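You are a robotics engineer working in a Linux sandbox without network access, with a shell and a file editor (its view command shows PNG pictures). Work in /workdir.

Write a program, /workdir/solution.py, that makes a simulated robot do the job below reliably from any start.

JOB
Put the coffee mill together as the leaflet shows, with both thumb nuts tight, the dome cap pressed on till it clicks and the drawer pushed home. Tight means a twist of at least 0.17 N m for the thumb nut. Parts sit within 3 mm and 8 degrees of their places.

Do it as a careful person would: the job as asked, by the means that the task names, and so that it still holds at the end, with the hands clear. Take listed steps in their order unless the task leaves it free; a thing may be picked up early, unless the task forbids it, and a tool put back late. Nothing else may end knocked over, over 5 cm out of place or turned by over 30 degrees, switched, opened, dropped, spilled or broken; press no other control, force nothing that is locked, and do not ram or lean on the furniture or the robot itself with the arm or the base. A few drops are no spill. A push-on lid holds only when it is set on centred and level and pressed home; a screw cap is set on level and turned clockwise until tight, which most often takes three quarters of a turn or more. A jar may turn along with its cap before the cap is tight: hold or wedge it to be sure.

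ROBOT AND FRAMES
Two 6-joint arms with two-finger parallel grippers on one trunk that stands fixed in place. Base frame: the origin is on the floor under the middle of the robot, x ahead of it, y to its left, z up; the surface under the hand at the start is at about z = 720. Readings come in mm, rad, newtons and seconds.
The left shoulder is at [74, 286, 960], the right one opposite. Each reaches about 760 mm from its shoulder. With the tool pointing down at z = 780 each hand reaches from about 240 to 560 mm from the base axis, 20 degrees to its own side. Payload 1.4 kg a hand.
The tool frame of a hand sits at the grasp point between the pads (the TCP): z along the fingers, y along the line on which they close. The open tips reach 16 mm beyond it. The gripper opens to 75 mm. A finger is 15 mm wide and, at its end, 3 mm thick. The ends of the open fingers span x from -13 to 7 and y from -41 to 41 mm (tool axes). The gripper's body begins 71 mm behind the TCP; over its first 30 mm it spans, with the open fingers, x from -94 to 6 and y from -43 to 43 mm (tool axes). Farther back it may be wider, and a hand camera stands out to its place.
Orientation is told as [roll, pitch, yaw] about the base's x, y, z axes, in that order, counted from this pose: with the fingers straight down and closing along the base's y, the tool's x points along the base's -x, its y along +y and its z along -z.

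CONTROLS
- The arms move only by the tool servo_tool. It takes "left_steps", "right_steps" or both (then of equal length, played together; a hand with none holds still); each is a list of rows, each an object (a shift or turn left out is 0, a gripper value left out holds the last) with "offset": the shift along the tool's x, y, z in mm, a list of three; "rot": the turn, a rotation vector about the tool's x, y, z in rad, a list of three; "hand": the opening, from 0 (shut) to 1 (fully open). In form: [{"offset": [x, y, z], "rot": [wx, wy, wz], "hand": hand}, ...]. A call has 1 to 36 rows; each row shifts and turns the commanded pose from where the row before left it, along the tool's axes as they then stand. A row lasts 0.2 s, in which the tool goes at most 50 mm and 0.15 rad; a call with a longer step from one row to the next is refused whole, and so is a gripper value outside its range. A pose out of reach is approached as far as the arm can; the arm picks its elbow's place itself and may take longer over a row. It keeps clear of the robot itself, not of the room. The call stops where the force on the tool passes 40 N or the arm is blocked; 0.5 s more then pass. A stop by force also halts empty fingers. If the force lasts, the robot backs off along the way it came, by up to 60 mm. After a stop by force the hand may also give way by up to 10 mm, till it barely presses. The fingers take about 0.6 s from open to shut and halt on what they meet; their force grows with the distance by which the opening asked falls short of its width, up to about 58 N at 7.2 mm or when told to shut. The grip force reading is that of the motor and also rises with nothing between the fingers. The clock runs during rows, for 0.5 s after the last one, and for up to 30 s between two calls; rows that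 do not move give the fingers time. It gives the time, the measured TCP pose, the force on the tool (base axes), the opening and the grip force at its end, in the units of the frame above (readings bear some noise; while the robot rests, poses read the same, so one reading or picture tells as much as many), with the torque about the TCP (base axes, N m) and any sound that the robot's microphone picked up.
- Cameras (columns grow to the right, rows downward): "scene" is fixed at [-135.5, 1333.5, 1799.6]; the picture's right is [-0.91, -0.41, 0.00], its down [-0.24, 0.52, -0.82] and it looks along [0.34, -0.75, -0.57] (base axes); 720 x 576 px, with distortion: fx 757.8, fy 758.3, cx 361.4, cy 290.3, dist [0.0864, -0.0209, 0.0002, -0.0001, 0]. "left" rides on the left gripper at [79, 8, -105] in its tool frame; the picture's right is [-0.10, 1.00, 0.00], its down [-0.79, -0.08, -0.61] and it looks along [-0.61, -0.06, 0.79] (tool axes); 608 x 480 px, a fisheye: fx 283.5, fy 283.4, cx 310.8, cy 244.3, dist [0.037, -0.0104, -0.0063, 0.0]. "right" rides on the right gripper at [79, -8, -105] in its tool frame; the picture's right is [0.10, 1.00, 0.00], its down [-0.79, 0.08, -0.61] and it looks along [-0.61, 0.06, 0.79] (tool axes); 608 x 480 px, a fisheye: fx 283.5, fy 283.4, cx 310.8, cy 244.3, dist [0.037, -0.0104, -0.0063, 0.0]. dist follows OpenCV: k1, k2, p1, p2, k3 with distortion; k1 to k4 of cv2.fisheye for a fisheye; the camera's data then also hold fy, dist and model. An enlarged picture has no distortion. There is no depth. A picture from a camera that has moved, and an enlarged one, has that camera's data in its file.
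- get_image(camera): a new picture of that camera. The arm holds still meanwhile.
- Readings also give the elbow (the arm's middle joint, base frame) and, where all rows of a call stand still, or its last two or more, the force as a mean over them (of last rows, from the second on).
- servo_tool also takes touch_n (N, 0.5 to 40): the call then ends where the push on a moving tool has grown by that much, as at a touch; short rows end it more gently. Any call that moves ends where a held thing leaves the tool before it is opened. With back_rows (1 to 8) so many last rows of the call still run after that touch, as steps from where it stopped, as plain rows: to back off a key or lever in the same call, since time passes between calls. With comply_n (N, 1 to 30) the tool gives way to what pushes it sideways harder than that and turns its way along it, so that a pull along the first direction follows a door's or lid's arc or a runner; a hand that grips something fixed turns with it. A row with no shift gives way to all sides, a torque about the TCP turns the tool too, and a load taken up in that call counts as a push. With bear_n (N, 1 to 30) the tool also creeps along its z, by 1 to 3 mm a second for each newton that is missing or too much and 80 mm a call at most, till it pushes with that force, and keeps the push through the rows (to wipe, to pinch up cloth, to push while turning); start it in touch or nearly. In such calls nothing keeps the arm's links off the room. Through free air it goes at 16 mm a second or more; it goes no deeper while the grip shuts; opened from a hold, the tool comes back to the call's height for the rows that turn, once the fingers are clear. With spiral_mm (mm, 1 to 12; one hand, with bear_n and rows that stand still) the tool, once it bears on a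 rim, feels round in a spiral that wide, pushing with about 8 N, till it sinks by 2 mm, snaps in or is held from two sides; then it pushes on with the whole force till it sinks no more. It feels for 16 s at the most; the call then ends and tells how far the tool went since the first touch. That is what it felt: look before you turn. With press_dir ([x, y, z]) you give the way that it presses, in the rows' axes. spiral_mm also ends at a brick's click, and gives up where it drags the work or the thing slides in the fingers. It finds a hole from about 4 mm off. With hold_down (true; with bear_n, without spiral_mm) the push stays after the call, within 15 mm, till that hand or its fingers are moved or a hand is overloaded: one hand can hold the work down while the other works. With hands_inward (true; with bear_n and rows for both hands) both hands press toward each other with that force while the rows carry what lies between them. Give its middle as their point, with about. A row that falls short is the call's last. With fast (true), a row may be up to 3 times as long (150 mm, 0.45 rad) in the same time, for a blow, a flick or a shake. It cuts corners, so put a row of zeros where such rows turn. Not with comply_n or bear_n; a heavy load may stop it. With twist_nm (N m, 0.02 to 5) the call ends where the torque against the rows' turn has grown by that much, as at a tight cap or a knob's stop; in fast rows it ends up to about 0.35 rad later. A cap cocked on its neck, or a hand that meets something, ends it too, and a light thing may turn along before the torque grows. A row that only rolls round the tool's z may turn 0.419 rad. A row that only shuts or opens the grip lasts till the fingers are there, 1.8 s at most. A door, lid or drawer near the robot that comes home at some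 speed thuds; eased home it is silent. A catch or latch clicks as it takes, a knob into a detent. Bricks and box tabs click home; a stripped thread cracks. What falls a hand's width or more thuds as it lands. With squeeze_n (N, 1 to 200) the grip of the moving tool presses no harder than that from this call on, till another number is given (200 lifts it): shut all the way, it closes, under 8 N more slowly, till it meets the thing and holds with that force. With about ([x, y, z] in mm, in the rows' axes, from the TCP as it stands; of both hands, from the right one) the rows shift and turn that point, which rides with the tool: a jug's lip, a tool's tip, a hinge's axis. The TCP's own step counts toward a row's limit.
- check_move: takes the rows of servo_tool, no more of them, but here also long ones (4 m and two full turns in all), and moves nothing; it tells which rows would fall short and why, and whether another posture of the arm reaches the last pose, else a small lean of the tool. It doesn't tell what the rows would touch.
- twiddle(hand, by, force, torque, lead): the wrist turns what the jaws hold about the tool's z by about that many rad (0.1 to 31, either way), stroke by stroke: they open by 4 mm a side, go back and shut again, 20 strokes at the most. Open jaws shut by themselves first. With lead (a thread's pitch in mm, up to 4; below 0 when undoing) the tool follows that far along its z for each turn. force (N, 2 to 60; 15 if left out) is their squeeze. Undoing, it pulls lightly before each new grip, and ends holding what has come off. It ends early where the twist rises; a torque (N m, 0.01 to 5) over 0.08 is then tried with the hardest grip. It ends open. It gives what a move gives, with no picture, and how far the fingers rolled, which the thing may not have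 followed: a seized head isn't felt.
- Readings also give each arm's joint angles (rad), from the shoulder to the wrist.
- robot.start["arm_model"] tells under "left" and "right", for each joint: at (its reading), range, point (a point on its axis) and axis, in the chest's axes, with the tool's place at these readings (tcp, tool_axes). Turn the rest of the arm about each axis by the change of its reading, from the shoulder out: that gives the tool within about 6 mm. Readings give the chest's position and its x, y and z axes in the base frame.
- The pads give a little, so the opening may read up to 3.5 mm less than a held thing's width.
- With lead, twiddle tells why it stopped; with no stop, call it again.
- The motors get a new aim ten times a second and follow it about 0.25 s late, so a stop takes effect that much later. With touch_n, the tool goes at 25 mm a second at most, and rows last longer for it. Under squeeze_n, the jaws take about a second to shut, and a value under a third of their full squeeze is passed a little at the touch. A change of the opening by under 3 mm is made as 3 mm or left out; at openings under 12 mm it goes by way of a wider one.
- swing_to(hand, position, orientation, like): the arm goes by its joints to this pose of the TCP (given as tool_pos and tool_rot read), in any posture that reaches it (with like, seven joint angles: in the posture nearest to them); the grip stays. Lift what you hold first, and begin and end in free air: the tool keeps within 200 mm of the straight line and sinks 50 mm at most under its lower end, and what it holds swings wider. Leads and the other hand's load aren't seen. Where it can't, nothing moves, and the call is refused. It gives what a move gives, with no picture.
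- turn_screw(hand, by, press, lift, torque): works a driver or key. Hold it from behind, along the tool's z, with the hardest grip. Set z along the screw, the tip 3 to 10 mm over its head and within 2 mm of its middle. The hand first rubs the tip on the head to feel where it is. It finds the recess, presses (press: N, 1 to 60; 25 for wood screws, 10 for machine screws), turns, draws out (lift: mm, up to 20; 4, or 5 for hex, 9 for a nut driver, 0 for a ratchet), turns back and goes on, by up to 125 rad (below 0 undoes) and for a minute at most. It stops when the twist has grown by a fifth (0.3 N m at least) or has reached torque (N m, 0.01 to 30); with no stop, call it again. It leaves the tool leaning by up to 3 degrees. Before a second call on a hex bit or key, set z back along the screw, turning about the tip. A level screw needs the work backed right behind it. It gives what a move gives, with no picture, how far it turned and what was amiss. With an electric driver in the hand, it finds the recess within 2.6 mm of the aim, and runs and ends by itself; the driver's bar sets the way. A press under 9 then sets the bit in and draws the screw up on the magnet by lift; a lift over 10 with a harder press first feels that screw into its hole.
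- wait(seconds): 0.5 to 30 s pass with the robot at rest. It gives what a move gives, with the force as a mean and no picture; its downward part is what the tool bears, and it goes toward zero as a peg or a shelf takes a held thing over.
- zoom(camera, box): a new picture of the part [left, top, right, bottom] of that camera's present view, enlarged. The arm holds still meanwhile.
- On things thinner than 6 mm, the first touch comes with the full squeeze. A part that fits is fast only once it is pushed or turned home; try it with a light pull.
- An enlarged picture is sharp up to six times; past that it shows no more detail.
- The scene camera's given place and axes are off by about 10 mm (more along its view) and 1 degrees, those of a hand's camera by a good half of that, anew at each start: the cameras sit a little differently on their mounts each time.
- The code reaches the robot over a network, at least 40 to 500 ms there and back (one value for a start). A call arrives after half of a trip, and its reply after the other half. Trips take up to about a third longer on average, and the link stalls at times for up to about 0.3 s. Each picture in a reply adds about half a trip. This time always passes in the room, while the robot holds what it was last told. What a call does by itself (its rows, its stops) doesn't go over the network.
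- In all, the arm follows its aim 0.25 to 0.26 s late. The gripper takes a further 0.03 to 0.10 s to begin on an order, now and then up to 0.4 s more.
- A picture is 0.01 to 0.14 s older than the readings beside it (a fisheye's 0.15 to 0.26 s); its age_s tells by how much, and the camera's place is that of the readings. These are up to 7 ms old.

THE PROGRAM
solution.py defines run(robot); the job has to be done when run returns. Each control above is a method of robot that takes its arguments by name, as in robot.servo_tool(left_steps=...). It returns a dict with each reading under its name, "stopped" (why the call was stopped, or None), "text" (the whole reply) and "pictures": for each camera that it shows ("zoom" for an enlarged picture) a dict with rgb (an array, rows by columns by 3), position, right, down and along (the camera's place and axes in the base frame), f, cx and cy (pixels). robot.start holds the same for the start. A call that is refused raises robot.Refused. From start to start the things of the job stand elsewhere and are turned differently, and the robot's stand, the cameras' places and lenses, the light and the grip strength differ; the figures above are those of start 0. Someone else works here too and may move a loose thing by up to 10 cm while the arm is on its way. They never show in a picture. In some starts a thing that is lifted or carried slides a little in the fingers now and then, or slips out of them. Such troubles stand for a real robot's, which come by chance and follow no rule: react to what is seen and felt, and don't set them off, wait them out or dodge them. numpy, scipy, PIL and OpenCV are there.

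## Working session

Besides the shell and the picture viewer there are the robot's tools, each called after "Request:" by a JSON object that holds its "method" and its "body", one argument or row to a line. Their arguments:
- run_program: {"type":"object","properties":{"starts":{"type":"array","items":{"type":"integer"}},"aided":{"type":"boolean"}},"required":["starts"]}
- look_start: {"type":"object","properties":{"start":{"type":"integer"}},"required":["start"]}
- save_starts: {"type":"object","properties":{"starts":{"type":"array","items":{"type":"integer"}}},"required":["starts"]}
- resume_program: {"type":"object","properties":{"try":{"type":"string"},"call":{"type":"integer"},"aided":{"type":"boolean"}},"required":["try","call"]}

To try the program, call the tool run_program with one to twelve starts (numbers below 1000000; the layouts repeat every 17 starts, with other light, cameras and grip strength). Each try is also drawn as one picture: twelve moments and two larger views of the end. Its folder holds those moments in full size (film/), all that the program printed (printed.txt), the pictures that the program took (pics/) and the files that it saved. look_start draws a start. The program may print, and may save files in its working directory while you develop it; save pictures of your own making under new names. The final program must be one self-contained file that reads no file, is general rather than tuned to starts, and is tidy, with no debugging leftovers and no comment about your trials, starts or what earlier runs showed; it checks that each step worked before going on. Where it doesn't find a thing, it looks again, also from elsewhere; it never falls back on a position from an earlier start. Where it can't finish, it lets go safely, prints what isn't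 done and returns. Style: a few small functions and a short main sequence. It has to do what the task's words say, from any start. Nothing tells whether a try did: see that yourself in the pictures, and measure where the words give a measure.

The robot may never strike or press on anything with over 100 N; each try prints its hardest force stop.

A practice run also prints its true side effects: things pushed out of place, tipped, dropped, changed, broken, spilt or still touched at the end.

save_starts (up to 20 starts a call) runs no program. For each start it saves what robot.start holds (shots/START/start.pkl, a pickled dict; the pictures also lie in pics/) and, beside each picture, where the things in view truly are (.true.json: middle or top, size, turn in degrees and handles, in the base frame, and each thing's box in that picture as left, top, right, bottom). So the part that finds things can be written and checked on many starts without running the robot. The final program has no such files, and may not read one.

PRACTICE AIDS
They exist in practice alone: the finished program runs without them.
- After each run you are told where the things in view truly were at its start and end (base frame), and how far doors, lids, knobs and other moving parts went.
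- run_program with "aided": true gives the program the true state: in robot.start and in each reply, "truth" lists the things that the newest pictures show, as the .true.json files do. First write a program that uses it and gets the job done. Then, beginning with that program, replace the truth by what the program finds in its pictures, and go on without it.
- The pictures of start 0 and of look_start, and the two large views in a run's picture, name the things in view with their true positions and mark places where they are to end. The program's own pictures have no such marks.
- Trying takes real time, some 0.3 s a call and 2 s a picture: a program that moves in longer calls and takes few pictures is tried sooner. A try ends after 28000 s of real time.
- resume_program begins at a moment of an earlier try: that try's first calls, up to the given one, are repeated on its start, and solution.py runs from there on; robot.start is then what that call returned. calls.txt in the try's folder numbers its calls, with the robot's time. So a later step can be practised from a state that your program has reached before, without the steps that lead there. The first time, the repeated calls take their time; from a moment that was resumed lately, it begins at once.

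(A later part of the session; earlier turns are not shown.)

```bash
cd /workdir; wc -l src/*.py; cat src/a_geo.py src/b_shapes.py
```

```text
   128 src/a_geo.py
    96 src/b_shapes.py
    55 src/base.py
   151 src/c_vision.py
   211 src/d_arm.py
   116 src/e_plan.py
   217 src/f_parts.py
   111 src/g_work.py
   157 src/h_find.py
   202 src/i_hand.py
   287 src/j_steps.py
   140 src/k_job.py
   140 src/v0.py
    80 src/z_dev.py
  2091 total
"""Puts the coffee mill together. Lengths are in mm and angles in rad.

Poses are given in the bench frame: its origin is the middle of the case's top, x points away
from the drawer's opening and z up.
"""
import contextlib
import copy
from collections import namedtuple

import cv2
import numpy as np
from scipy.optimize import least_squares
from scipy.spatial.transform import Rotation

inv = np.linalg.inv
X, Y, Z = np.eye(3)
DOWN = np.diag([-1., 1., -1.])
RNG = np.random.default_rng(0)


class Trouble(Exception):
    """A step that did not work out."""


class Moved(Trouble):
    """A part that is not where it was thought to be."""

    def __init__(self, part):
        super().__init__(f'the {part.name} is not where it was')
        self.part = part


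# ---------------------------------------------------------------- geometry

def length(v):
    return np.linalg.norm(v, axis=-1)


def unit(v):
    return v / (length(v)[..., None] + 1e-12)


def turn(v):
    v = np.asarray(v, float)
    return Rotation.from_rotvec(v.reshape(-1, 3)).as_matrix().reshape(v.shape + (3,))


def pose(p=(0, 0, 0), R=np.eye(3)):
    T = np.zeros(np.broadcast_shapes(np.shape(p)[:-1], np.shape(R)[:-2]) + (4, 4))
    T[..., :3, :3], T[..., :3, 3], T[..., 3, 3] = R, p, 1
    return T


def spin(axis, angle):
    return pose(R=turn(np.multiply.outer(angle, axis)))


def lifted(T, height):
    return pose(np.multiply.outer(height, Z)) @ T


def turned(T, angle, centre):
    """T turned about the vertical through centre."""
    return pose(centre) @ spin(Z, angle) @ pose(-centre) @ T


def tool(p, yaw=0., tilt=0.):
    """A tool pose whose fingers lean from straight down toward the heading yaw."""
    return pose(p) @ spin(Z, yaw) @ spin(Y, -np.asarray(tilt)) @ pose(R=DOWN)


def apply(T, P):
    return P @ np.swapaxes(T[..., :3, :3], -1, -2) + (T[..., None, :3, 3] if np.ndim(P) > 1 else T[..., :3, 3])


def nudge(T, d):
    return pose(T[:3, 3] + d[:3], turn(d[3:]) @ T[:3, :3])


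def diff(T, T0):
    """The shift and rotation vector that nudge T0 to T."""
    return np.r_[T[:3, 3] - T0[:3, 3], Rotation.from_matrix(T[:3, :3] @ T0[:3, :3].T).as_rotvec()]


def lean(T):
    return np.arccos(np.clip(T[..., 2, 2], -1, 1))


def heading(T):
    return np.arctan2(T[..., 1, 0] - T[..., 0, 1], T[..., 0, 0] + T[..., 1, 1])


def levelled(T):
    return pose(T[:3, 3] * [1, 1, 0]) @ spin(Z, heading(T))


def circle(count):
    return np.arange(count) * 2 * np.pi / count


# ---------------------------------------------------------------- arm kinematics

SHOULDER, UPPER, FORE, WRIST = 20, 264, 252.3, 74
TCP = pose([-43.5, 0, -166.6], DOWN)
LIMITS = np.array([[-2., 2.], [-1.5, 2.02], [.3, 2.6], [-4.4, -1.4], [-1.4, 1.4], [-2.02, 2.02]])


def forward(q):
    """The tool pose for joint angles q, from the arm's foot axis at shoulder height."""
    links = [(0 * Z, Z), (SHOULDER * X, Y), (UPPER * Z, Y), (FORE * Z, Y), (-WRIST * Z, X), (0 * Z, Z)]
    T = np.eye(4)
    for k, (link, axis) in enumerate(links):
        T = T @ pose(link) @ spin(axis, q[..., k])
    return T @ TCP


def joints(T):
    """The inverse of forward. The elbow's angle is 0 where T is out of reach."""
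    W = T @ inv(TCP)
    x, y, z = np.moveaxis(W[..., :3, 3], -1, 0)
    swivel = np.arctan2(y, x)
    M = spin(Z, -swivel) @ W
    pitch = np.arctan2(M[..., 0, 2], M[..., 2, 2])
    r, z = np.hypot(x, y) - SHOULDER + WRIST * np.sin(pitch), z + WRIST * np.cos(pitch)
    elbow = np.arccos(np.clip((r * r + z * z - UPPER ** 2 - FORE ** 2) / (2 * UPPER * FORE), -1, 1))
    shoulder = np.arctan2(r, z) - np.arctan2(FORE * np.sin(elbow), UPPER + FORE * np.cos(elbow))
    return np.stack([swivel, shoulder, elbow, pitch - shoulder - elbow,
                     np.arcsin(np.clip(-M[..., 1, 2], -1, 1)), np.arctan2(M[..., 1, 0], M[..., 1, 1])], -1)


# ---------------------------------------------------------------- shapes
# A solid is a stack of rings of points, as an array (ring, point, xyz).

def lathe(profile, at=np.eye(4), sides=32):
    a, k = circle(sides), 1 + (np.pi / sides) ** 2 / 2
    return apply(at, np.array([np.c_[r * k * np.cos(a), r * k * np.sin(a), np.full(sides, z)] for r, z in profile]))


def frame(profile, at=(0, 0, 0)):
    return np.array([[(x, y, z), (-x, y, z), (-x, -y, z), (x, -y, z)] for x, y, z in profile], float) + at


def box(x0, x1, y0, y1, z0, z1):
    x, y = (x1 - x0) / 2, (y1 - y0) / 2
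    return frame([(0, 0, z0), (x, y, z0), (x, y, z1), (0, 0, z1)], (x0 + x, y0 + y, 0))


def rod(r, z0, z1, at):
    return lathe([(0, z0), (r, z0), (r, z1), (0, z1)], pose(at), 20)


def tube(inner, outer, z0, z1):
    return lathe([(inner, z0), (outer, z0), (outer, z1), (inner, z1), (inner, z0)])


def surface(solids, step):
    """Points all over the solids, about step apart."""
    points = []
    for g in solids:
        h = np.roll(g, -1, 1)
        for a, b, c, d in np.stack([g[:-1], h[:-1], g[1:], h[1:]], 2).reshape(-1, 4, 3):
            s = np.linspace(0, 1, 2 + int(max(length(b - a), length(d - c)) / step))[:, None]
            t = np.linspace(0, 1, 2 + int(max(length(c - a), length(d - b)) / step))[:, None, None]
            points.append(((1 - t) * (a + s * (b - a)) + t * (c + s * (d - c))).reshape(-1, 3))
    points = np.concatenate(points)
    return points[np.unique(np.round(points / step * 1.3), axis=0, return_index=True)[1]]


class Shape:
    """Triangles that hide things, and points along the edges that may show in a picture."""

    def __init__(self, solids, step, least=25):
        self.solids, self.step, self.least = solids, step, least
        triangles, edges = [], []
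        for g in solids:
            h = np.roll(g, -1, 1)
            n = unit(np.cross(h[1:] - g[:-1], g[1:] - h[:-1]))
            triangles += [np.stack([g[:-1], h[:-1], h[1:]], 2), np.stack([g[:-1], h[1:], g[1:]], 2)]
            edges += [np.stack([g[1:-1], h[1:-1], n[:-1], n[1:]], 2), np.stack([g[:-1], g[1:], n, np.roll(n, 1, 1)], 2)]
            if np.allclose(g[0], g[-1]):
                edges.append(np.stack([g[0], h[0], n[-1], n[0]], 1))
        self.triangles = np.concatenate([t.reshape(-1, 3, 3) for t in triangles])
        edges = np.concatenate([e.reshape(-1, 4, 3) for e in edges])
        span = edges[:, 1] - edges[:, 0]
        bent = (length(span) > 1e-6) & ((edges[:, 2] * edges[:, 3]).sum(1) < .9999)
        counts = np.maximum(1, np.round(length(span) / step)).astype(int) * bent
        i = np.repeat(np.arange(len(edges)), counts)
        along = (np.arange(len(i)) - (np.cumsum(counts) - counts)[i] + .5) / counts[i]
        self.points = edges[i, 0] + along[:, None] * span[i]
        self.tangents, self.normals = unit(span[i]), edges[i, 2:]
        self.weights = np.minimum(1, length(span[i]) / counts[i] / step)
        self.sharp = (self.normals[:, 0] * self.normals[:, 1]).sum(1) < .8

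    def hides(self, T, eye, P):
        corners = apply(T, self.triangles) - eye
        corners = corners[np.linalg.det(corners) < -1e-3]
        if not len(corners) or not len(P):
            return np.zeros(len(P), bool)
        mix = inv(corners).transpose(2, 0, 1).reshape(-1, 3).astype(np.float32) @ (P - eye).T.astype(np.float32)
        mix = mix.reshape(3, len(corners), -1)
        return ((mix.min(0) > 0) & (mix.sum(0) > 1 + .6 / length(P - eye))).any(0)


TABLE, BOARD = -85.3, -73.3
BOARD_EDGES = (-145, 75, -355, 355)
STUDS = np.array([[54.15, -54.15, 0.], [-54.15, 54.15, 0.]])
FRONT = spin(Y, -np.pi / 2)
CASE = [frame([(0, 0, -17.6), (67.5, 67.5, -17.6), (67.5, 67.5, 0), (23.1, 23.1, 0), (23.1, 23.1, -17.4), (0, 0, -17.4)]),
        box(-67.25, 67.25, -67.25, 67.25, BOARD, -66.6), box(-52.3, 52.7, -54.3, 54.3, -66.6, -17.6),
        apply(pose([-52.4, 0, -45.15]) @ FRONT, frame([(21.47, 43.8, 0), (21.45, 43.78, 0), (21.45, 43.78, -.3)])),
        box(-67.8, -67.5, -21.1, 21.1, -15, -2.9), lathe([(3, -17.4), (3, .8), (1.5, 2.3), (0, 2.3)], sides=16),
        *[lathe([(2.85, 0), (2.85, 16.2), (1.85, 17.2), (0, 17.2)], pose(stud), 16) for stud in STUDS]]
BENCH = Shape(CASE + [box(*BOARD_EDGES, TABLE, BOARD)], 4, least=150)


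def fingers(gap):
    sections = [(-69, -98, 8, 4.8, 28.5), (-62.6, -77, 8, 4.8, 27.4), (-12.3, -29, 6.7, .6, 7.6),
                (15.2, -5.4, 6.5, 0, 2.8), (16, -4.4, 5.7, .7, .8)]
    g = np.array([[(x1, y1, z), (x0, y1, z), (x0, y0, z), (x1, y0, z)] for z, x0, x1, y0, y1 in sections]) + gap / 2 * Y
    g = np.r_[g[:1] * 0 + g[0].mean(0), g, g[-1:] * 0 + g[-1].mean(0)]
    return [g, (g * [1, -1, 1])[:, ::-1]]


PALM = [box(-98, 8, -45, 45, -100, -69), rod(32, -200, -100, (-43.5, 0, 0))]
```

```bash
cd /workdir; cat src/d_arm.py src/e_plan.py
```

```text
# ---------------------------------------------------------------- the arms

OPEN, FIRM = 75., 200
STIFFNESS = np.array([80, 80, 80, 10, 10, 10]) * 1e3
MOST_BIAS = np.array([12, 12, 20, .07, .07, .07])
EVERY, LEVEL = np.ones(6), np.array([1, 1, 0, 1, 1, 1])
ERROR_SIZES = np.r_[np.full(6, .04), 300, 300, 10, np.full(3, .01)]


def camera_place(picture):
    return pose(picture['position'], np.c_[picture['right'], picture['down'], picture['along']])


def between(A, B, step, angle=.1):
    """Poses along the straight way from A to B."""
    d = diff(B, A)
    count = int(max(1, np.ceil(length(d[:3]) / step), np.ceil(length(d[3:]) / angle)))
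    return np.array([nudge(A, d * k / count) for k in range(1, count + 1)])


def lead(q, force):
    """How far the soft joints have to be commanded beyond q for the tool to exert that force."""
    shifts = forward(q[..., None, :] + 1e-5 * np.eye(6))[..., :3, 3] - forward(q)[..., None, :3, 3]
    return (shifts * force[..., None, :]).sum(-1) / 1e-5 / STIFFNESS


class Arm:
    """One arm with its camera. It learns its joint offsets, its foot's place and its camera's turn from the bench."""

    def __init__(self, robot, side):
        self.robot, self.side, self.reply = robot, side, dict(robot.start)
        self.sign = 1 if side == 'left' else -1
        self.foot = np.array([60, 300 * self.sign, 960.])
        self.errors = np.r_[np.zeros(6), self.foot - [550, 0, 805], np.zeros(3)]
        self.expected = self.errors.copy()
        picture = robot.start['pictures'][side]
        self.lens = inv(self.raw()) @ camera_place(picture)
        self.fisheye = View(picture, np.eye(4))
        self.sightings, self.clicks = [], 0
        self.reset()
        self.lost = False

    def reset(self):
        """aim is what the motors were told, goal what was meant by it: they differ by the bias and the force's lead."""
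        self.aim, self.goal, self.lost = self.raw(), joints(pose(-self.foot) @ self.raw()), True
        self.force, self.bias, self.applied = np.zeros(3), np.zeros(6), np.zeros(9)

    def call(self, name, **arguments):
        reply = getattr(self.robot, name)(**arguments)
        self.reply.update(reply)
        self.clicks += 'snap' in reply['text'] or 'click' in reply['text']
        return reply

    def read(self, name):
        return np.array(self.reply[f'{self.side}_{name}'], float)

    def raw(self):
        return pose(self.read('tool_pos'), Rotation.from_euler('xyz', self.read('tool_rot')).as_matrix() @ DOWN)

    def gap(self):
        return float(self.read('finger_gap'))

    def angles(self):
        return joints(pose(-self.foot) @ self.raw()) + self.errors[:6]

    def forward(self, q):
        return pose(self.errors[6:9]) @ forward(q)

    def joints(self, T):
        return joints(pose(-self.errors[6:9]) @ T)

    def room(self, T):
        """How far each joint is from its limits at T."""
        q = self.joints(T) - self.errors[:6]
        return np.minimum(q - LIMITS[:, 0], LIMITS[:, 1] - q)

    def reaches(self, T):
        return self.room(T).min(-1) > 0

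    def pose(self):
        return self.forward(self.angles())

    def camera(self):
        """The camera's place in the tool frame."""
        return pose(R=turn(self.errors[9:])) @ self.lens

    def body(self):
        return Shape(fingers(self.gap()), 50), self.pose()

    def aimed(self):
        return self.forward(self.goal + self.errors[:6])

    def play(self, poses, gap=None, forces=None, **options):
        """Commands the poses, one row each. Gives why it stopped early, if it did."""
        extras = np.linspace(self.applied, np.r_[self.force, self.bias], len(poses) + 1)[1:]
        if forces is not None:
            extras[:, :3] = forces
        q = self.joints(np.array([nudge(T, extra[3:]) for T, extra in zip(poses, extras)]))
        q = np.clip(q + lead(q, extras[:, :3]) - self.errors[:6], *LIMITS.T)
        aims = [self.aim, *(pose(self.foot) @ forward(q))]
        aims = np.concatenate([[self.aim], *(between(A, B, 48, .145) for A, B in zip(aims, aims[1:]))])
        steps = [diff(step, np.eye(4)) for step in inv(aims[:-1]) @ aims[1:]]
        rows = [{'offset': d[:3].tolist(), 'rot': d[3:].tolist()} for d in steps]
        if gap is not None:
            rows[0]['hand'] = float(np.clip(gap / OPEN, 0, 1))
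        for k in range(0, len(rows), 36):
            stopped = self.servo(rows[k:k + 36], **options)
            if stopped:
                return stopped
        self.aim, self.goal, self.applied = aims[-1], self.joints(poses[-1]) - self.errors[:6], extras[-1]

    def servo(self, rows, **options):
        stopped = self.call('servo_tool', **{self.side + '_steps': rows}, **options)['stopped']
        if stopped:
            self.reset()
        return stopped

    def go(self, *poses, step=10, gap=None):
        """Commands straight lines through the poses."""
        corners = [self.aimed(), *poses]
        if self.play(np.concatenate([between(A, B, step) for A, B in zip(corners, corners[1:])]), gap):
            raise Trouble('the hand met something')

    def trim(self, axes=EVERY):
        """Adds what the soft joints left of the last move to the bias, along those axes."""
        self.bias = np.clip(self.bias + .75 * np.multiply(axes, diff(self.aimed(), self.pose())), -MOST_BIAS, MOST_BIAS)

    def settle(self, T, within=.8, tries=5, height=None):
        """Goes straight to T and trims till it is within so much of it, and within height of its height."""
        height = height or 1.6 * within
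        for k in range(tries + 1):
            error = diff(T, self.pose())
            level = abs(error[2]) < height
            if level and length(error[:2]) < within and length(error[3:]) < .015 * max(1, within):
                return True
            if k == tries:
                return False
            if length(diff(T, self.aimed())[:3]) < 4:
                self.trim(LEVEL if level else EVERY)
            self.go(T, step=np.clip(length(error[:3]) / 3, 3, 12))

    def relax(self):
        """Stops pressing."""
        self.force, self.bias = np.zeros(3), np.clip(self.bias, -3, 3) * LEVEL
        self.go(self.pose())

    def resync(self):
        """A stop leaves the commanded pose unknown. A swing on the spot, in free air, sets it anew."""
        T = self.aim
        angles = Rotation.from_matrix(T[:3, :3] @ DOWN).as_euler('xyz')
        with contextlib.suppress(self.robot.Refused):
            self.call('swing_to', hand=self.side, position=T[:3, 3].tolist(), orientation=angles.tolist(),
                      like=self.read('joint angles').tolist())
            self.lost = False

    def grip(self, gap, squeeze=FIRM):
        self.servo([{'hand': float(np.clip(gap / OPEN, 0, 1))}], squeeze_n=squeeze)

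    def look(self, centre=None, radius=0):
        """The whole fisheye picture, or an enlarged one of a ball round centre."""
        place = self.pose() @ self.camera()
        if centre is None:
            reply = self.call('get_image', camera=self.side)
        else:
            wide = self.fisheye.moved(place)
            half = max(75, radius * wide.focus / length(centre - place[:3, 3]))
            middle = np.clip(wide.project(centre), half, wide.size - half)
            corners = np.clip([middle - half, middle + half], 0, wide.size)
            reply = self.call('zoom', camera=self.side, box=corners.ravel().astype(int).tolist())
        return View(list(reply['pictures'].values())[0], self.pose() @ self.camera())

    def calibrate_camera(self):
        """Finds how the camera sits on the hand from pictures of the fingers."""
        sights = []
        for gap in (25, OPEN):
            self.grip(gap)
            view = self.look(self.pose()[:3, 3], 62).moved(inv(self.pose()))
            sights.append((view, Shape(fingers(self.gap()), 2), ()))
        sigma = (7, 5, 8, .01, .01, .01)
        starts = [T for view, shape, _ in sights for T, _ in search(view, shape, [np.eye(4)], sigma, (), 4, 20000)]
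        T, score = max((refine(sights, T, sigma, np.eye(4), (18, 12, 6, 4)) for T in starts), key=lambda r: r[1])
        if score > .55:
            self.lens = inv(T) @ self.lens
        return score > .55

    def find_bench(self, covers=()):
        """Looks at the bench and corrects the arm's idea of where it is."""
        view = self.look()
        guesses, sigma = [np.eye(4)], (4, 4, 4, .015, .015, .015)
        if len(self.sightings) < 3:
            sigma = (20, 20, 12, .04, .04, .05)
        if not self.sightings:
            guesses = [pose([x, y, 0]) for x in range(-100, 101, 40) for y in range(-140, 141, 40)]
        T, score = fit(view, BENCH, guesses, sigma, [self.body(), *covers], 6, 6000 * len(guesses[:8]))
        if score > .55:
            self.learn(inv(T) @ view.place)
        return score > .55

    def learn(self, camera):
        self.sightings.append((joints(pose(-self.foot) @ self.raw()), camera))
        q, cameras = map(np.array, zip(*self.sightings))

        def misfits(e):
            D = pose(e[6:9]) @ forward(q + e[:6]) @ pose(R=turn(e[9:])) @ self.lens @ inv(cameras)
            return np.c_[D[:, :3, 3] / 1.2, Rotation.from_matrix(D[:, :3, :3]).as_rotvec() / .005]

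        self.errors = least_squares(lambda e: np.r_[misfits(e).ravel(), (e - self.expected) / ERROR_SIZES],
                                    self.errors, loss='soft_l1', f_scale=2, x_scale=np.minimum(ERROR_SIZES, 10)).x
        return length(misfits(self.errors)[:, :3]) * 1.2


# ---------------------------------------------------------------- planning

CELL, CORNER, CELLS = 2., np.array([-640., -760.]), (500, 760)
MARGINS, CROWDING = (1.5, 4, 8, 14), np.array([np.inf, 2, 1, .4])
SLACK, LOOSE = 12, 6
FINGER_POINTS = surface(fingers(0), 6)
FINGER_POINTS = np.r_[FINGER_POINTS[FINGER_POINTS[:, 2] > -24], surface(fingers(0), 12)]
PALM_POINTS = surface([box(-101, 11, -48, 48, -100, -67), rod(36, -190, -100, (-43.5, 0, 0))], 16)
CAMERA_POINTS = surface([box(-14, 14, -14, 14, -27, 2)], 14)
CASE_POINTS = surface(CASE, 1.5)


def hand_points(gap, camera=None):
    """Points on the hand and its camera, in the tool frame, each with the height it has to keep clear."""
    points = np.r_[FINGER_POINTS + np.outer(np.where(FINGER_POINTS[:, 1] < 0, -gap / 2, gap / 2), Y), PALM_POINTS]
    if camera is not None:
        housing = apply(camera, CAMERA_POINTS)
        points = np.r_[points, housing, np.linspace(housing.mean(0), [0, 0, -140], 10)]
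    return points, .6 + .06 * np.maximum(0, length(points - 16 * Z) - gap / 2 - 15)


def cells(P):
    return tuple(np.moveaxis(np.clip(((P[..., :2] - CORNER) / CELL + .5).astype(int), 0, np.array(CELLS) - 1), -1, 0))


def disc(radius):
    k = np.arange(-int(radius + .5), int(radius + .5) + 1)
    return (np.hypot(k[:, None], k) <= radius + .3).astype(np.uint8)


def cell_places():
    return np.moveaxis(np.indices(CELLS), 0, -1) * CELL + CORNER


def within(P, edges):
    return (P[..., 0] >= edges[0]) & (P[..., 0] <= edges[1]) & (P[..., 1] >= edges[2]) & (P[..., 1] <= edges[3])


def ground(P):
    """The height of the bare bench under P."""
    return np.where(within(P, BOARD_EDGES), BOARD, TABLE)


def grounded(part, T):
    """T, raised or lowered until the part touches the bare bench."""
    P = apply(T, part.points)
    return lifted(T, (ground(P) - P[:, 2]).max())


class Terrain:
    """The height of everything on the bench, widened by each of the margins."""

    def __init__(self, heights, points):
        self.heights = heights.astype(np.float32)
        np.maximum.at(self.heights, cells(points), points[:, 2])
        self.widened = np.stack([cv2.dilate(self.heights, disc(m / CELL)) for m in MARGINS], -1)

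    def crowding(self, T, points, clear):
        """A cost for each pose by how near the points come to anything: infinite where they hit."""
        costs = [np.zeros(0)]
        for some in np.array_split(T, 1 + len(T) // 500):
            P = apply(some, points)
            near = (self.widened[cells(P)] > (P[..., 2] - clear)[..., None]).any(1)
            costs.append(np.where(near, CROWDING, 0).sum(1))
        return np.concatenate(costs)


def strain(arm, T):
    """A cost for each tool pose by how far it leans and how near the joints are to their limits."""
    room, tilt = arm.room(T), np.pi - lean(T)
    cost = 12 * (np.maximum(0, .4 - room) ** 2).sum(-1) + 3 * np.maximum(0, tilt - .35) ** 2
    return np.where((room.min(-1) > .03) & (tilt < 1.25), cost, np.inf)


def effort(arm, terrain, T, gaps, start):
    """The cost of having the hand at each of the poses T, opened by gaps, when it comes from start."""
    cost, gaps = strain(arm, T) + strain(arm, start), np.broadcast_to(gaps, T.shape[:-2])
    for gap in np.unique(gaps):
        i = np.isfinite(cost) & (gaps == gap)
        cost[i] += terrain.crowding(T[i], *hand_points(gap, arm.camera()))
    return cost


def route(arm, terrain, T, gap, load):
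    """A free way to T in three legs of tool poses: up, across and down. The load is points that ride with the tool."""
    points, clear = hand_points(gap, arm.camera())
    points, clear = np.r_[points, load], np.r_[clear, np.zeros(len(load))]
    start, ways = arm.pose(), []
    for height in range(-60, 221, 20):
        stops = arm.joints(np.array([start, *(drawn_in(arm, lifted(E, max(0, height - E[2, 3]))) for E in (start, T)), T]))
        legs = [arm.forward(np.linspace(a, b, 2 + int(np.abs(b - a) @ [40, 40, 28, 16, 16, 12]))[1:])
                for a, b in zip(stops, stops[1:])]
        cost = np.minimum(terrain.crowding(legs[1], points, clear + 20), 30).sum() + .01 * height
        ways.append((cost, legs))
        if cost < 2.5:
            break
    return min(ways, key=lambda entry: entry[0])[1]


def drawn_in(arm, T):
    """T, moved toward the shoulder as far as it takes to reach it."""
    options = pose(np.outer(np.arange(0, 200, 8), unit((arm.errors[6:9] - T[:3, 3]) * [1, 1, 0]))) @ T
    return options[np.argmax(arm.reaches(options))]


def paced(way, start):
    """Thins a dense way out to rows that speed up and slow down gently."""
    way = np.r_[[start], way]
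    steps = np.array([diff(B, A) for A, B in zip(way, way[1:])])
    total = np.r_[0, np.cumsum(np.maximum(length(steps[:, :3]) / 44, length(steps[:, 3:]) / .135) + 1e-6)]
    count = int(total[-1]) + 4
    speeds = np.minimum(1, np.minimum(np.arange(1, count + 1), np.arange(count, 0, -1)) / 3)
    marks = np.interp(np.cumsum(speeds) / speeds.sum() * total[-1], total, np.arange(len(way)))
    return [nudge(way[k], steps[k] * (mark - k)) for mark, k in zip(marks, np.minimum(marks.astype(int), len(steps) - 1))]
```

```bash
cd /workdir; cat src/f_parts.py src/g_work.py
```

```text
# ---------------------------------------------------------------- the parts

def pad_spots(tilt, height):
    """Places on the pads for the middle of a band of that height: by how low the fingertips come, or fixed."""
    tip = np.interp(tilt, [-.5, 0, .5, .85], [-5, .5, 3.5, 6.5])
    drop = max((6.5 - tip) * np.sin(tilt), (-5.4 - tip) * np.sin(tilt))
    up = np.array([-np.sin(tilt), 0, -np.cos(tilt)])
    return [[tip, 0, 16] + (height / 2 - drop - level) * up for level in (-6, -2, 1.5, 3.5)] + [(-1, 0, 12), (-3, 0, 8)]


def hold(centre, height, width, headings=circle(24), flaw=0., floor=-99):
    """Grasps (tool poses in the part's frame) on an upright band of a part, with their widths and flaws.

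    The fingertips stay above floor.
    """
    tilts = np.radians(np.arange(-144, 145, 6))
    spots = np.array([pad_spots(tilt, height) for tilt in tilts])
    G = (tool(centre, np.reshape(headings, (-1, 1, 1)), tilts[:, None]) @ pose(-spots)).reshape(-1, 4, 4)
    x, _, z = np.moveaxis(apply(inv(G), centre + np.outer(np.linspace(-.5, .5, 7) * height, Z)), -1, 0)
    inside = np.minimum.reduce([6.5 - x, 16 - z, .76 * (x + 5.4) + .65 * (15.2 - z)])
    cover = np.clip(inside / 3 + .2, 0, 1).mean(1)
    good = (cover > .3) & (apply(G, np.array([[6.5, 0, 15.6], [-5.4, 0, 15.6]]))[..., 2].min(1) > floor)
    return G[good], np.full(good.sum(), width), flaw + 5 * (1 - cover[good])


def hold_ends(height):
    """Grasps on the two ends of a small cylinder that lies on its side."""
    G = [pose(height / 2 * Z) @ spin(Z, circle(24)) @ spin(X, side) @ tool((0, 0, 0)) @ pose(-np.array(spot))
         for side in (-np.pi / 2, np.pi / 2) for spot in ((0, 0, 12), (-1, 0, 9))]
    return np.concatenate(G), np.full(96, height), np.ones(96)


class Part:
    """A loose part. Its pose is kept in the frame of its carrier: a hand, the mill or (None) the bench.

    holds: the ways to take it; seat: its pose in the mill, which it also fits after each of so many turns;
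    rolls: the turns about its x axis in which it may lie; halts: heights over the seat at which it is
    lined up; fall: how far it may drop into the seat; twist: how far it is turned to and fro to find the way in.
    """
    entry, slack = 0, SLACK

    def __init__(self, name, solids, holds, seat, turns, rolls, halts, weight=.4, fall=0, twist=0.):
        self.name, self.turns, self.halts, self.weight, self.fall, self.twist = name, turns, halts, weight, fall, twist
        self.points = surface(solids, 1.5)
        self.middle = (self.points.min(0) + self.points.max(0)) / 2
        self.radius = length(self.points - self.middle).max()
        self.shape = Shape(solids, np.clip(self.radius / 25, 1, 3))
        self.grasps, self.widths, self.flaws = map(np.concatenate, zip(*holds))
        self.seats, self.rests = seat @ spin(Z, circle(turns)), spin(X, np.radians(rolls))
        self.seat, self.local, self.carrier, self.last_seen = seat, None, None, None
        self.evidence = self.width = 0

    @property
    def pose(self):
        return self.local if self.carrier is None else self.carrier.pose() @ self.local

    @pose.setter
    def pose(self, T):
        self.local = T if self.carrier is None else inv(self.carrier.pose()) @ T

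    def hand_to(self, carrier):
        T, self.carrier = self.pose, carrier
        self.pose = T

    def forget(self):
        self.last_seen, self.local, self.carrier, self.evidence = self.centre(), None, None, 0

    def centre(self):
        return apply(self.pose, self.middle)

    def like(self, T, model):
        """Among the poses that look the same as T, the one nearest to the model."""
        angle = heading(inv(model) @ T)
        step = 2 * np.pi / self.turns
        return T @ spin(Z, -angle if self.turns >= 24 else -step * np.round(angle / step))

    def readings(self):
        """The poses that the part may be taken to have."""
        flipped = self.pose @ pose(self.middle) @ spin(X, np.pi) @ pose(-self.middle)
        reversible = self.name in ('bush', 'collar')
        return [T for T in (self.pose, flipped) if lean(T) < 2.1] if reversible else [self.pose]

    def shut_out(self, place):
        """An infinite cost for the grasps whose open hand cannot come straight down over the part at that place."""
        R = pose(R=place[:3, :3])
        alone, cost = Terrain(np.full(CELLS, -1e3), apply(R, self.points)), np.full(len(self.grasps), np.inf)
        for width in np.unique(self.widths):
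            i = np.flatnonzero((self.widths == width) & (lean(R @ self.grasps) > 1.7))
            cost[i[np.isfinite(alone.crowding(R @ self.grasps[i], hand_points(width + self.slack)[0], 0))]] = 0
        return cost

    def way_in(self, shop):
        """The part's poses at the start and at the end of its way into each of its seats."""
        seats = self.goal(shop, 0) @ inv(self.seat) @ self.seats
        return lifted(seats, self.halts[0]), lifted(seats, self.fall + self.entry / 2)

    def way_out(self):
        """The shift, in the axes of the case, that takes the part clear of its seat."""
        return (self.halts[0] + 12) * Z

    def goal(self, shop, height):
        """The pose that the part should have at that height over its seat."""
        return shop.mill.pose() @ lifted(self.seat, height)

    def miss(self, shop):
        """The shift and turn from the seat to where the part is, in the axes of the case."""
        to_case = inv(shop.mill.pose())
        goal = to_case @ self.goal(shop, 0)
        return diff(self.like(to_case @ self.pose, goal), goal) * [1, 1, 1, 1, 1, self.turns < 12]

    def is_in(self, shop):
        miss = self.miss(shop)
        return length(miss[:2]) < 4.5 and -4 < miss[2] < self.entry + 3 and length(miss[3:]) < .13

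    def put_in(self, shop, arm):
        lower_in(shop, arm)

    def finish(self, shop):
        pass


class Drawer(Part):
    def way_in(self, shop):
        return (shop.mill.pose() @ pose(shift) @ self.seats for shift in ([-116, 0, 30], [-74, 0, 0]))

    def way_out(self):
        return -60 * X

    def is_in(self, shop):
        miss = self.miss(shop)
        return -80 < miss[0] < 5 and abs(miss[1]) < 8 and abs(miss[2]) < 9 and length(miss[3:]) < .2

    def put_in(self, shop, arm):
        slide_in(shop, arm)

    def finish(self, shop):
        push_home(shop, self)


class Hopper(Part):
    def goal(self, shop, height):
        return shop.mill.pose() @ pose(shop.spindle_offset() * (height > 40)) @ lifted(self.seat, height)


class Nut(Part):
    entry = 7.5

    def finish(self, shop):
        tighten(shop, self)


class OnSpindle(Part):
    def goal(self, shop, height):
        return shop.mill.pose() @ pose(shop.spindle_offset()) @ lifted(self.seat, height)


class Crank(OnSpindle):
    def goal(self, shop, height):
        spindle = shop.part('spindle')
        return super().goal(shop, height) @ spin(Z, heading(spindle.like(spindle.local, np.eye(4))))

    def is_in(self, shop):
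        miss = self.miss(shop)
        return length(miss[:2]) < 4.5 and abs(miss[2]) < 4 and lean(self.pose) < .2

    def finish(self, shop):
        aim_crank(shop, self)


class Cap(OnSpindle):
    entry, clicked = 4, False

    def is_in(self, shop):
        return self.clicked

    def put_in(self, shop, arm):
        clicks = arm.clicks
        lower_in(shop, arm)
        press_on(shop, arm, clicks)
        self.clicked = arm.clicks > clicks


def make_parts():
    """The parts in the order of the leaflet."""
    drawer = [frame([(0, 0, .4), (46.1, 42.2, .4), (46.1, 42.2, 37.2), (42.5, 38.6, 37.2), (42.5, 38.6, 4.3), (0, 0, 4.3)], (46.1, 0, 0)),
              box(-7, 0, -48, 48, 0, 43.4),
              lathe([(3.9, 0), (3.9, 7), (8.8, 9), (8.8, 16.3), (7.2, 19.3), (0, 19.3)], pose([-7, 0, 23.8]) @ FRONT, 20)]
    burr = [frame([(11, 11, 0), (22, 22, 0), (22, 22, 17.6), (21.9, 21.9, 17.6), (11, 11, 17.6)]),
            lathe([(21.5, 17.6), (21.1, 17.6), (21.1, 28.1), (16.5, 28.1), (16.5, 17.6)])]
    spindle = [lathe([(0, 0), (14.6, 0), (14.6, 6.8), (6.8, 24.1), (4.9, 24.1), (4.9, 62.1), (0, 62.1)]),
               box(-3.3, 3.3, -3.3, 3.3, 62.1, 81.8), lathe([(2.9, 81.8), (2.9, 87.5), (2.4, 89), (1.5, 90), (0, 90)], sides=20)]
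    hopper = [box(-65, 65, -65, 65, 0, 2.25), box(-6.4, 6.4, -36, 36, 34, 38.4), tube(6.2, 10.8, 34, 52.5),
              lathe([(27, 2.25), (31, 11), (36.8, 22.7), (40.1, 39.7), (36.4, 39.7), (33.8, 22.7), (25, 2.25)]),
              *[lathe([(4.1, 2.3), (4, 2.3), (4, 0)], pose(s), 20) for s in STUDS]]
    nut = [lathe([(3.05, 0), (7, 0), (7, 4), (12.2, 4), (12.35, 5.5), (12.35, 12.5), (12.2, 14), (3.05, 14), (3.05, 0)])]
    lobes = 16 - .74 * np.cos(12 * circle(72))
    collar = [lathe([(4.7, 0), (lobes, 0), (lobes, 9.1), (4.7, 9.1), (4.7, 0)], sides=72)]
    knob = [(5.1, 3.7), (5.6, 10), (8.8, 14), (11.4, 17.6), (12, 22), (11.8, 26), (10.4, 29.1), (7.6, 31), (4, 31.8), (0, 32)]
    crank = [frame([(3.9, 3.9, 0), (8.9, 8.9, 0), (8.9, 8.9, 10.9), (3.9, 3.9, 10.9), (3.9, 3.9, 0)]),
             box(8.9, 79.7, -5.8, 5.8, .1, 3.8), lathe(knob, pose(73 * X), 24)]
    cap = [lathe([(3, 8), (3, 0), (8, 0), *((8 * np.cos(a), 11.5 + 6 * np.sin(a)) for a in circle(24)[:7])])]
    two, four = circle(2), circle(4)
    return [
        Drawer('drawer', drawer, [*(hold((22, y, 29), 14, 3.6, two) for y in (-40.4, 40.4)), hold((-3.5, 0, 37), 12, 7, two + np.pi / 2)],
               pose([-52.4, 0, -66.8]), 1, [0, 90, -90, 180], [30], weight=1),
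        Part('bush', [tube(3.6, 8, 0, 10)], [hold((0, 0, 5), 10, 16), hold_ends(10)], pose(-17.4 * Z), 24, [0, 90], [24], weight=0, fall=7),
        Part('burr', burr, [hold((0, 0, 23), 10, 42, floor=19), hold((0, 0, 12), 11, 44, four, 1)],
             pose(-17.4 * Z), 4, [0, 90, 180], [24], weight=2, fall=2, twist=.03),
        Part('spindle', spindle, [hold((0, 0, 48), 16, 9.8), hold((0, 0, 72), 16, 7, four, .5)], pose(-7.4 * Z), 4, [0, 98], [23], weight=.8),
        Hopper('hopper', hopper, [hold((0, 0, 46), 13, 22, floor=40)], pose(1.2 * Z), 2, [0], [90, 54, 22], weight=3.5, twist=.015),
        *[Nut('nut', nut, [hold((0, 0, 9), 10, 25), hold_ends(14)], pose(stud + 4 * Z), 24, [0, 90, 180], [18]) for stud in STUDS],
        OnSpindle('collar', collar, [hold((0, 0, 4.5), 9, 33), hold_ends(9)], pose(55 * Z), 12, [0, 90], [34]),
        Crank('crank', crank, [hold((0, 0, 6), 10, 18, two), hold((0, 0, 8), 6, 18, two + np.pi / 2, 1, floor=4.5), hold((73, 0, 22), 9, 24, flaw=4)],
              pose(64 * Z) @ spin(Z, -np.pi / 2), 1, [0, 80, -80], [25], weight=.7, twist=.12),
        Cap('cap', cap, [hold((0, 0, 6.5), 9, 16), hold_ends(17)], pose(75 * Z), 24, [0, 90, 180], [14], weight=0)]


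# ---------------------------------------------------------------- the bench and what is on it

SEEN = .6
NEAR, ABOUT = np.array([2, 2, 2, .03, .03, .04]), np.array([5, 5, 4, .08, .08, .1])


class Mill:
    """The case, which carries the parts that are in place."""

    def __init__(self):
        self.place, self.shape, self.lost = np.eye(4), Shape(CASE, 50), False

    def pose(self):
        return self.place


class Workshop:
    """The two arms and what is known of the bench."""

    def __init__(self, robot):
        self.arms = [Arm(robot, 'right'), Arm(robot, 'left')]
        self.parts, self.mill = make_parts(), Mill()
        self.heights = ground(cell_places())

    def part(self, name):
        return next(p for p in self.parts if p.name == name)

    def held(self, arm):
        return next((p for p in self.parts if p.carrier is arm), None)

    def known(self, without=None):
        return [p for p in self.parts if p.local is not None and p is not without]

    def spindle_offset(self):
        """How far the tip of the spindle leans off the middle of the case."""
        return apply(self.part('spindle').local, 88 * Z) * [1, 1, 0]

    def terrain(self, without=None):
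        things = [apply(p.pose, p.points) for p in self.known(without) if p.carrier not in self.arms]
        x = cell_places()[..., 0]
        heights = np.select([x < self.arms[0].errors[6] + 105, x > 140], [95, 190], self.heights)
        return Terrain(heights, np.concatenate([apply(self.mill.pose(), CASE_POINTS), *things]))

    def covers(self, arm, without=None):
        """The things that may hide others."""
        return [arm.body(), (self.mill.shape, self.mill.pose()), *((p.shape, p.pose) for p in self.known(without))]

    def travel(self, arm, T, gap=None):
        """Moves the hand to T, over whatever is in the way, once the other hand is parked."""
        for other in self.arms:
            if other is not arm:
                self.park(other)
        self.steer(arm, T, gap)

    def park(self, arm):
        T = tool(arm.errors[6:9] + [250, 150 * arm.sign, 50], .5 * arm.sign, .3)
        if length(diff(T, arm.pose())[:3]) > 30:
            self.steer(arm, T, None)

    def steer(self, arm, T, gap):
        part = self.held(arm)
        load = np.zeros((0, 3)) if part is None else apply(part.local, part.points[::1 + len(part.points) // 300])
        up, across, down = route(arm, self.terrain(), T, max(arm.gap(), gap or 0), load)
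        arm.settle(up[-1], 6)
        if arm.lost:
            arm.resync()
        arm.bias = np.zeros(6)
        if arm.play(paced(across, arm.aimed()) + paced(down, across[-1]) * (len(down) > 1), gap):
            raise Trouble('the hand was stopped on its way')

    def see_mill(self, arm, wide=False):
        """Looks where the case stands now: near where it stood, or all round."""
        mounted = [p for p in self.parts if p.carrier is self.mill]
        shape = Shape(CASE + [apply(p.local, g) for p in mounted for g in p.shape.solids], 3, least=100)
        others = [arm.body(), *((p.shape, p.pose) for p in self.known() if p not in mounted)]
        view = arm.look()
        T, score = fit(view, shape, [levelled(self.mill.pose())], (5, 5, 2, .01, .01, .04), others, 3)
        if wide and score < .7:
            guesses = [levelled(self.mill.pose()) @ pose([x, y, 0]) @ spin(Z, yaw) for x in (-80, 0, 80) for y in (-80, 0, 80) for yaw in (-.4, 0, .4)]
            T, score = max((T, score), fit(view, shape, guesses, (30, 30, 2, .01, .01, .15), others, 8, 150000), key=lambda r: r[1])
        note(view, shape, T, others, 'mill', score, np.eye(4))  # DEV
        self.mill.lost = score < (.38 if length(diff(T, self.mill.pose())[:2]) < 3 and not wide else .55)
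        if self.mill.lost:
            raise Trouble('the case is not where it was')
        self.mill.place = T

    def see(self, arm, part, sigmas=(NEAR, ABOUT), view=None):
        """Looks closely at the part and corrects its pose. Gives whether it was there."""
        view = view or arm.look(part.centre(), part.radius + 15)
        for sigma in sigmas:
            T, score = fit(view, part.shape, [part.pose], sigma, self.covers(arm, part))
            note(view, part.shape, T, self.covers(arm, part), part.name, score, part.pose, self)  # DEV
            if score > SEEN:
                part.pose = part.like(T, part.pose)
                return True
        return False

    def see_held(self, arm):
        """Looks how the part lies in the hand, and how the spindle under it stands."""
        part, spindle = self.held(arm), self.part('spindle')
        view = arm.look(part.centre(), part.radius + 22)
        if arm.gap() < part.width - 4 - part.width / 10 or not self.see(arm, part, view=view):
            raise Trouble(f'the {part.name} has slipped')
        if isinstance(part, OnSpindle) and length(part.miss(self)[:3]) < 60:
            guesses = spindle.pose @ spin(Z, np.arange(-2, 4) * np.pi / 12)
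            T, score = fit(view, spindle.shape, guesses, (.3, .3, .6, .012, .012, .1), self.covers(arm, spindle))
            note(view, spindle.shape, T, self.covers(arm, spindle), 'spindle', score, spindle.pose, self)  # DEV
            if score > SEEN:
                spindle.pose = T
```

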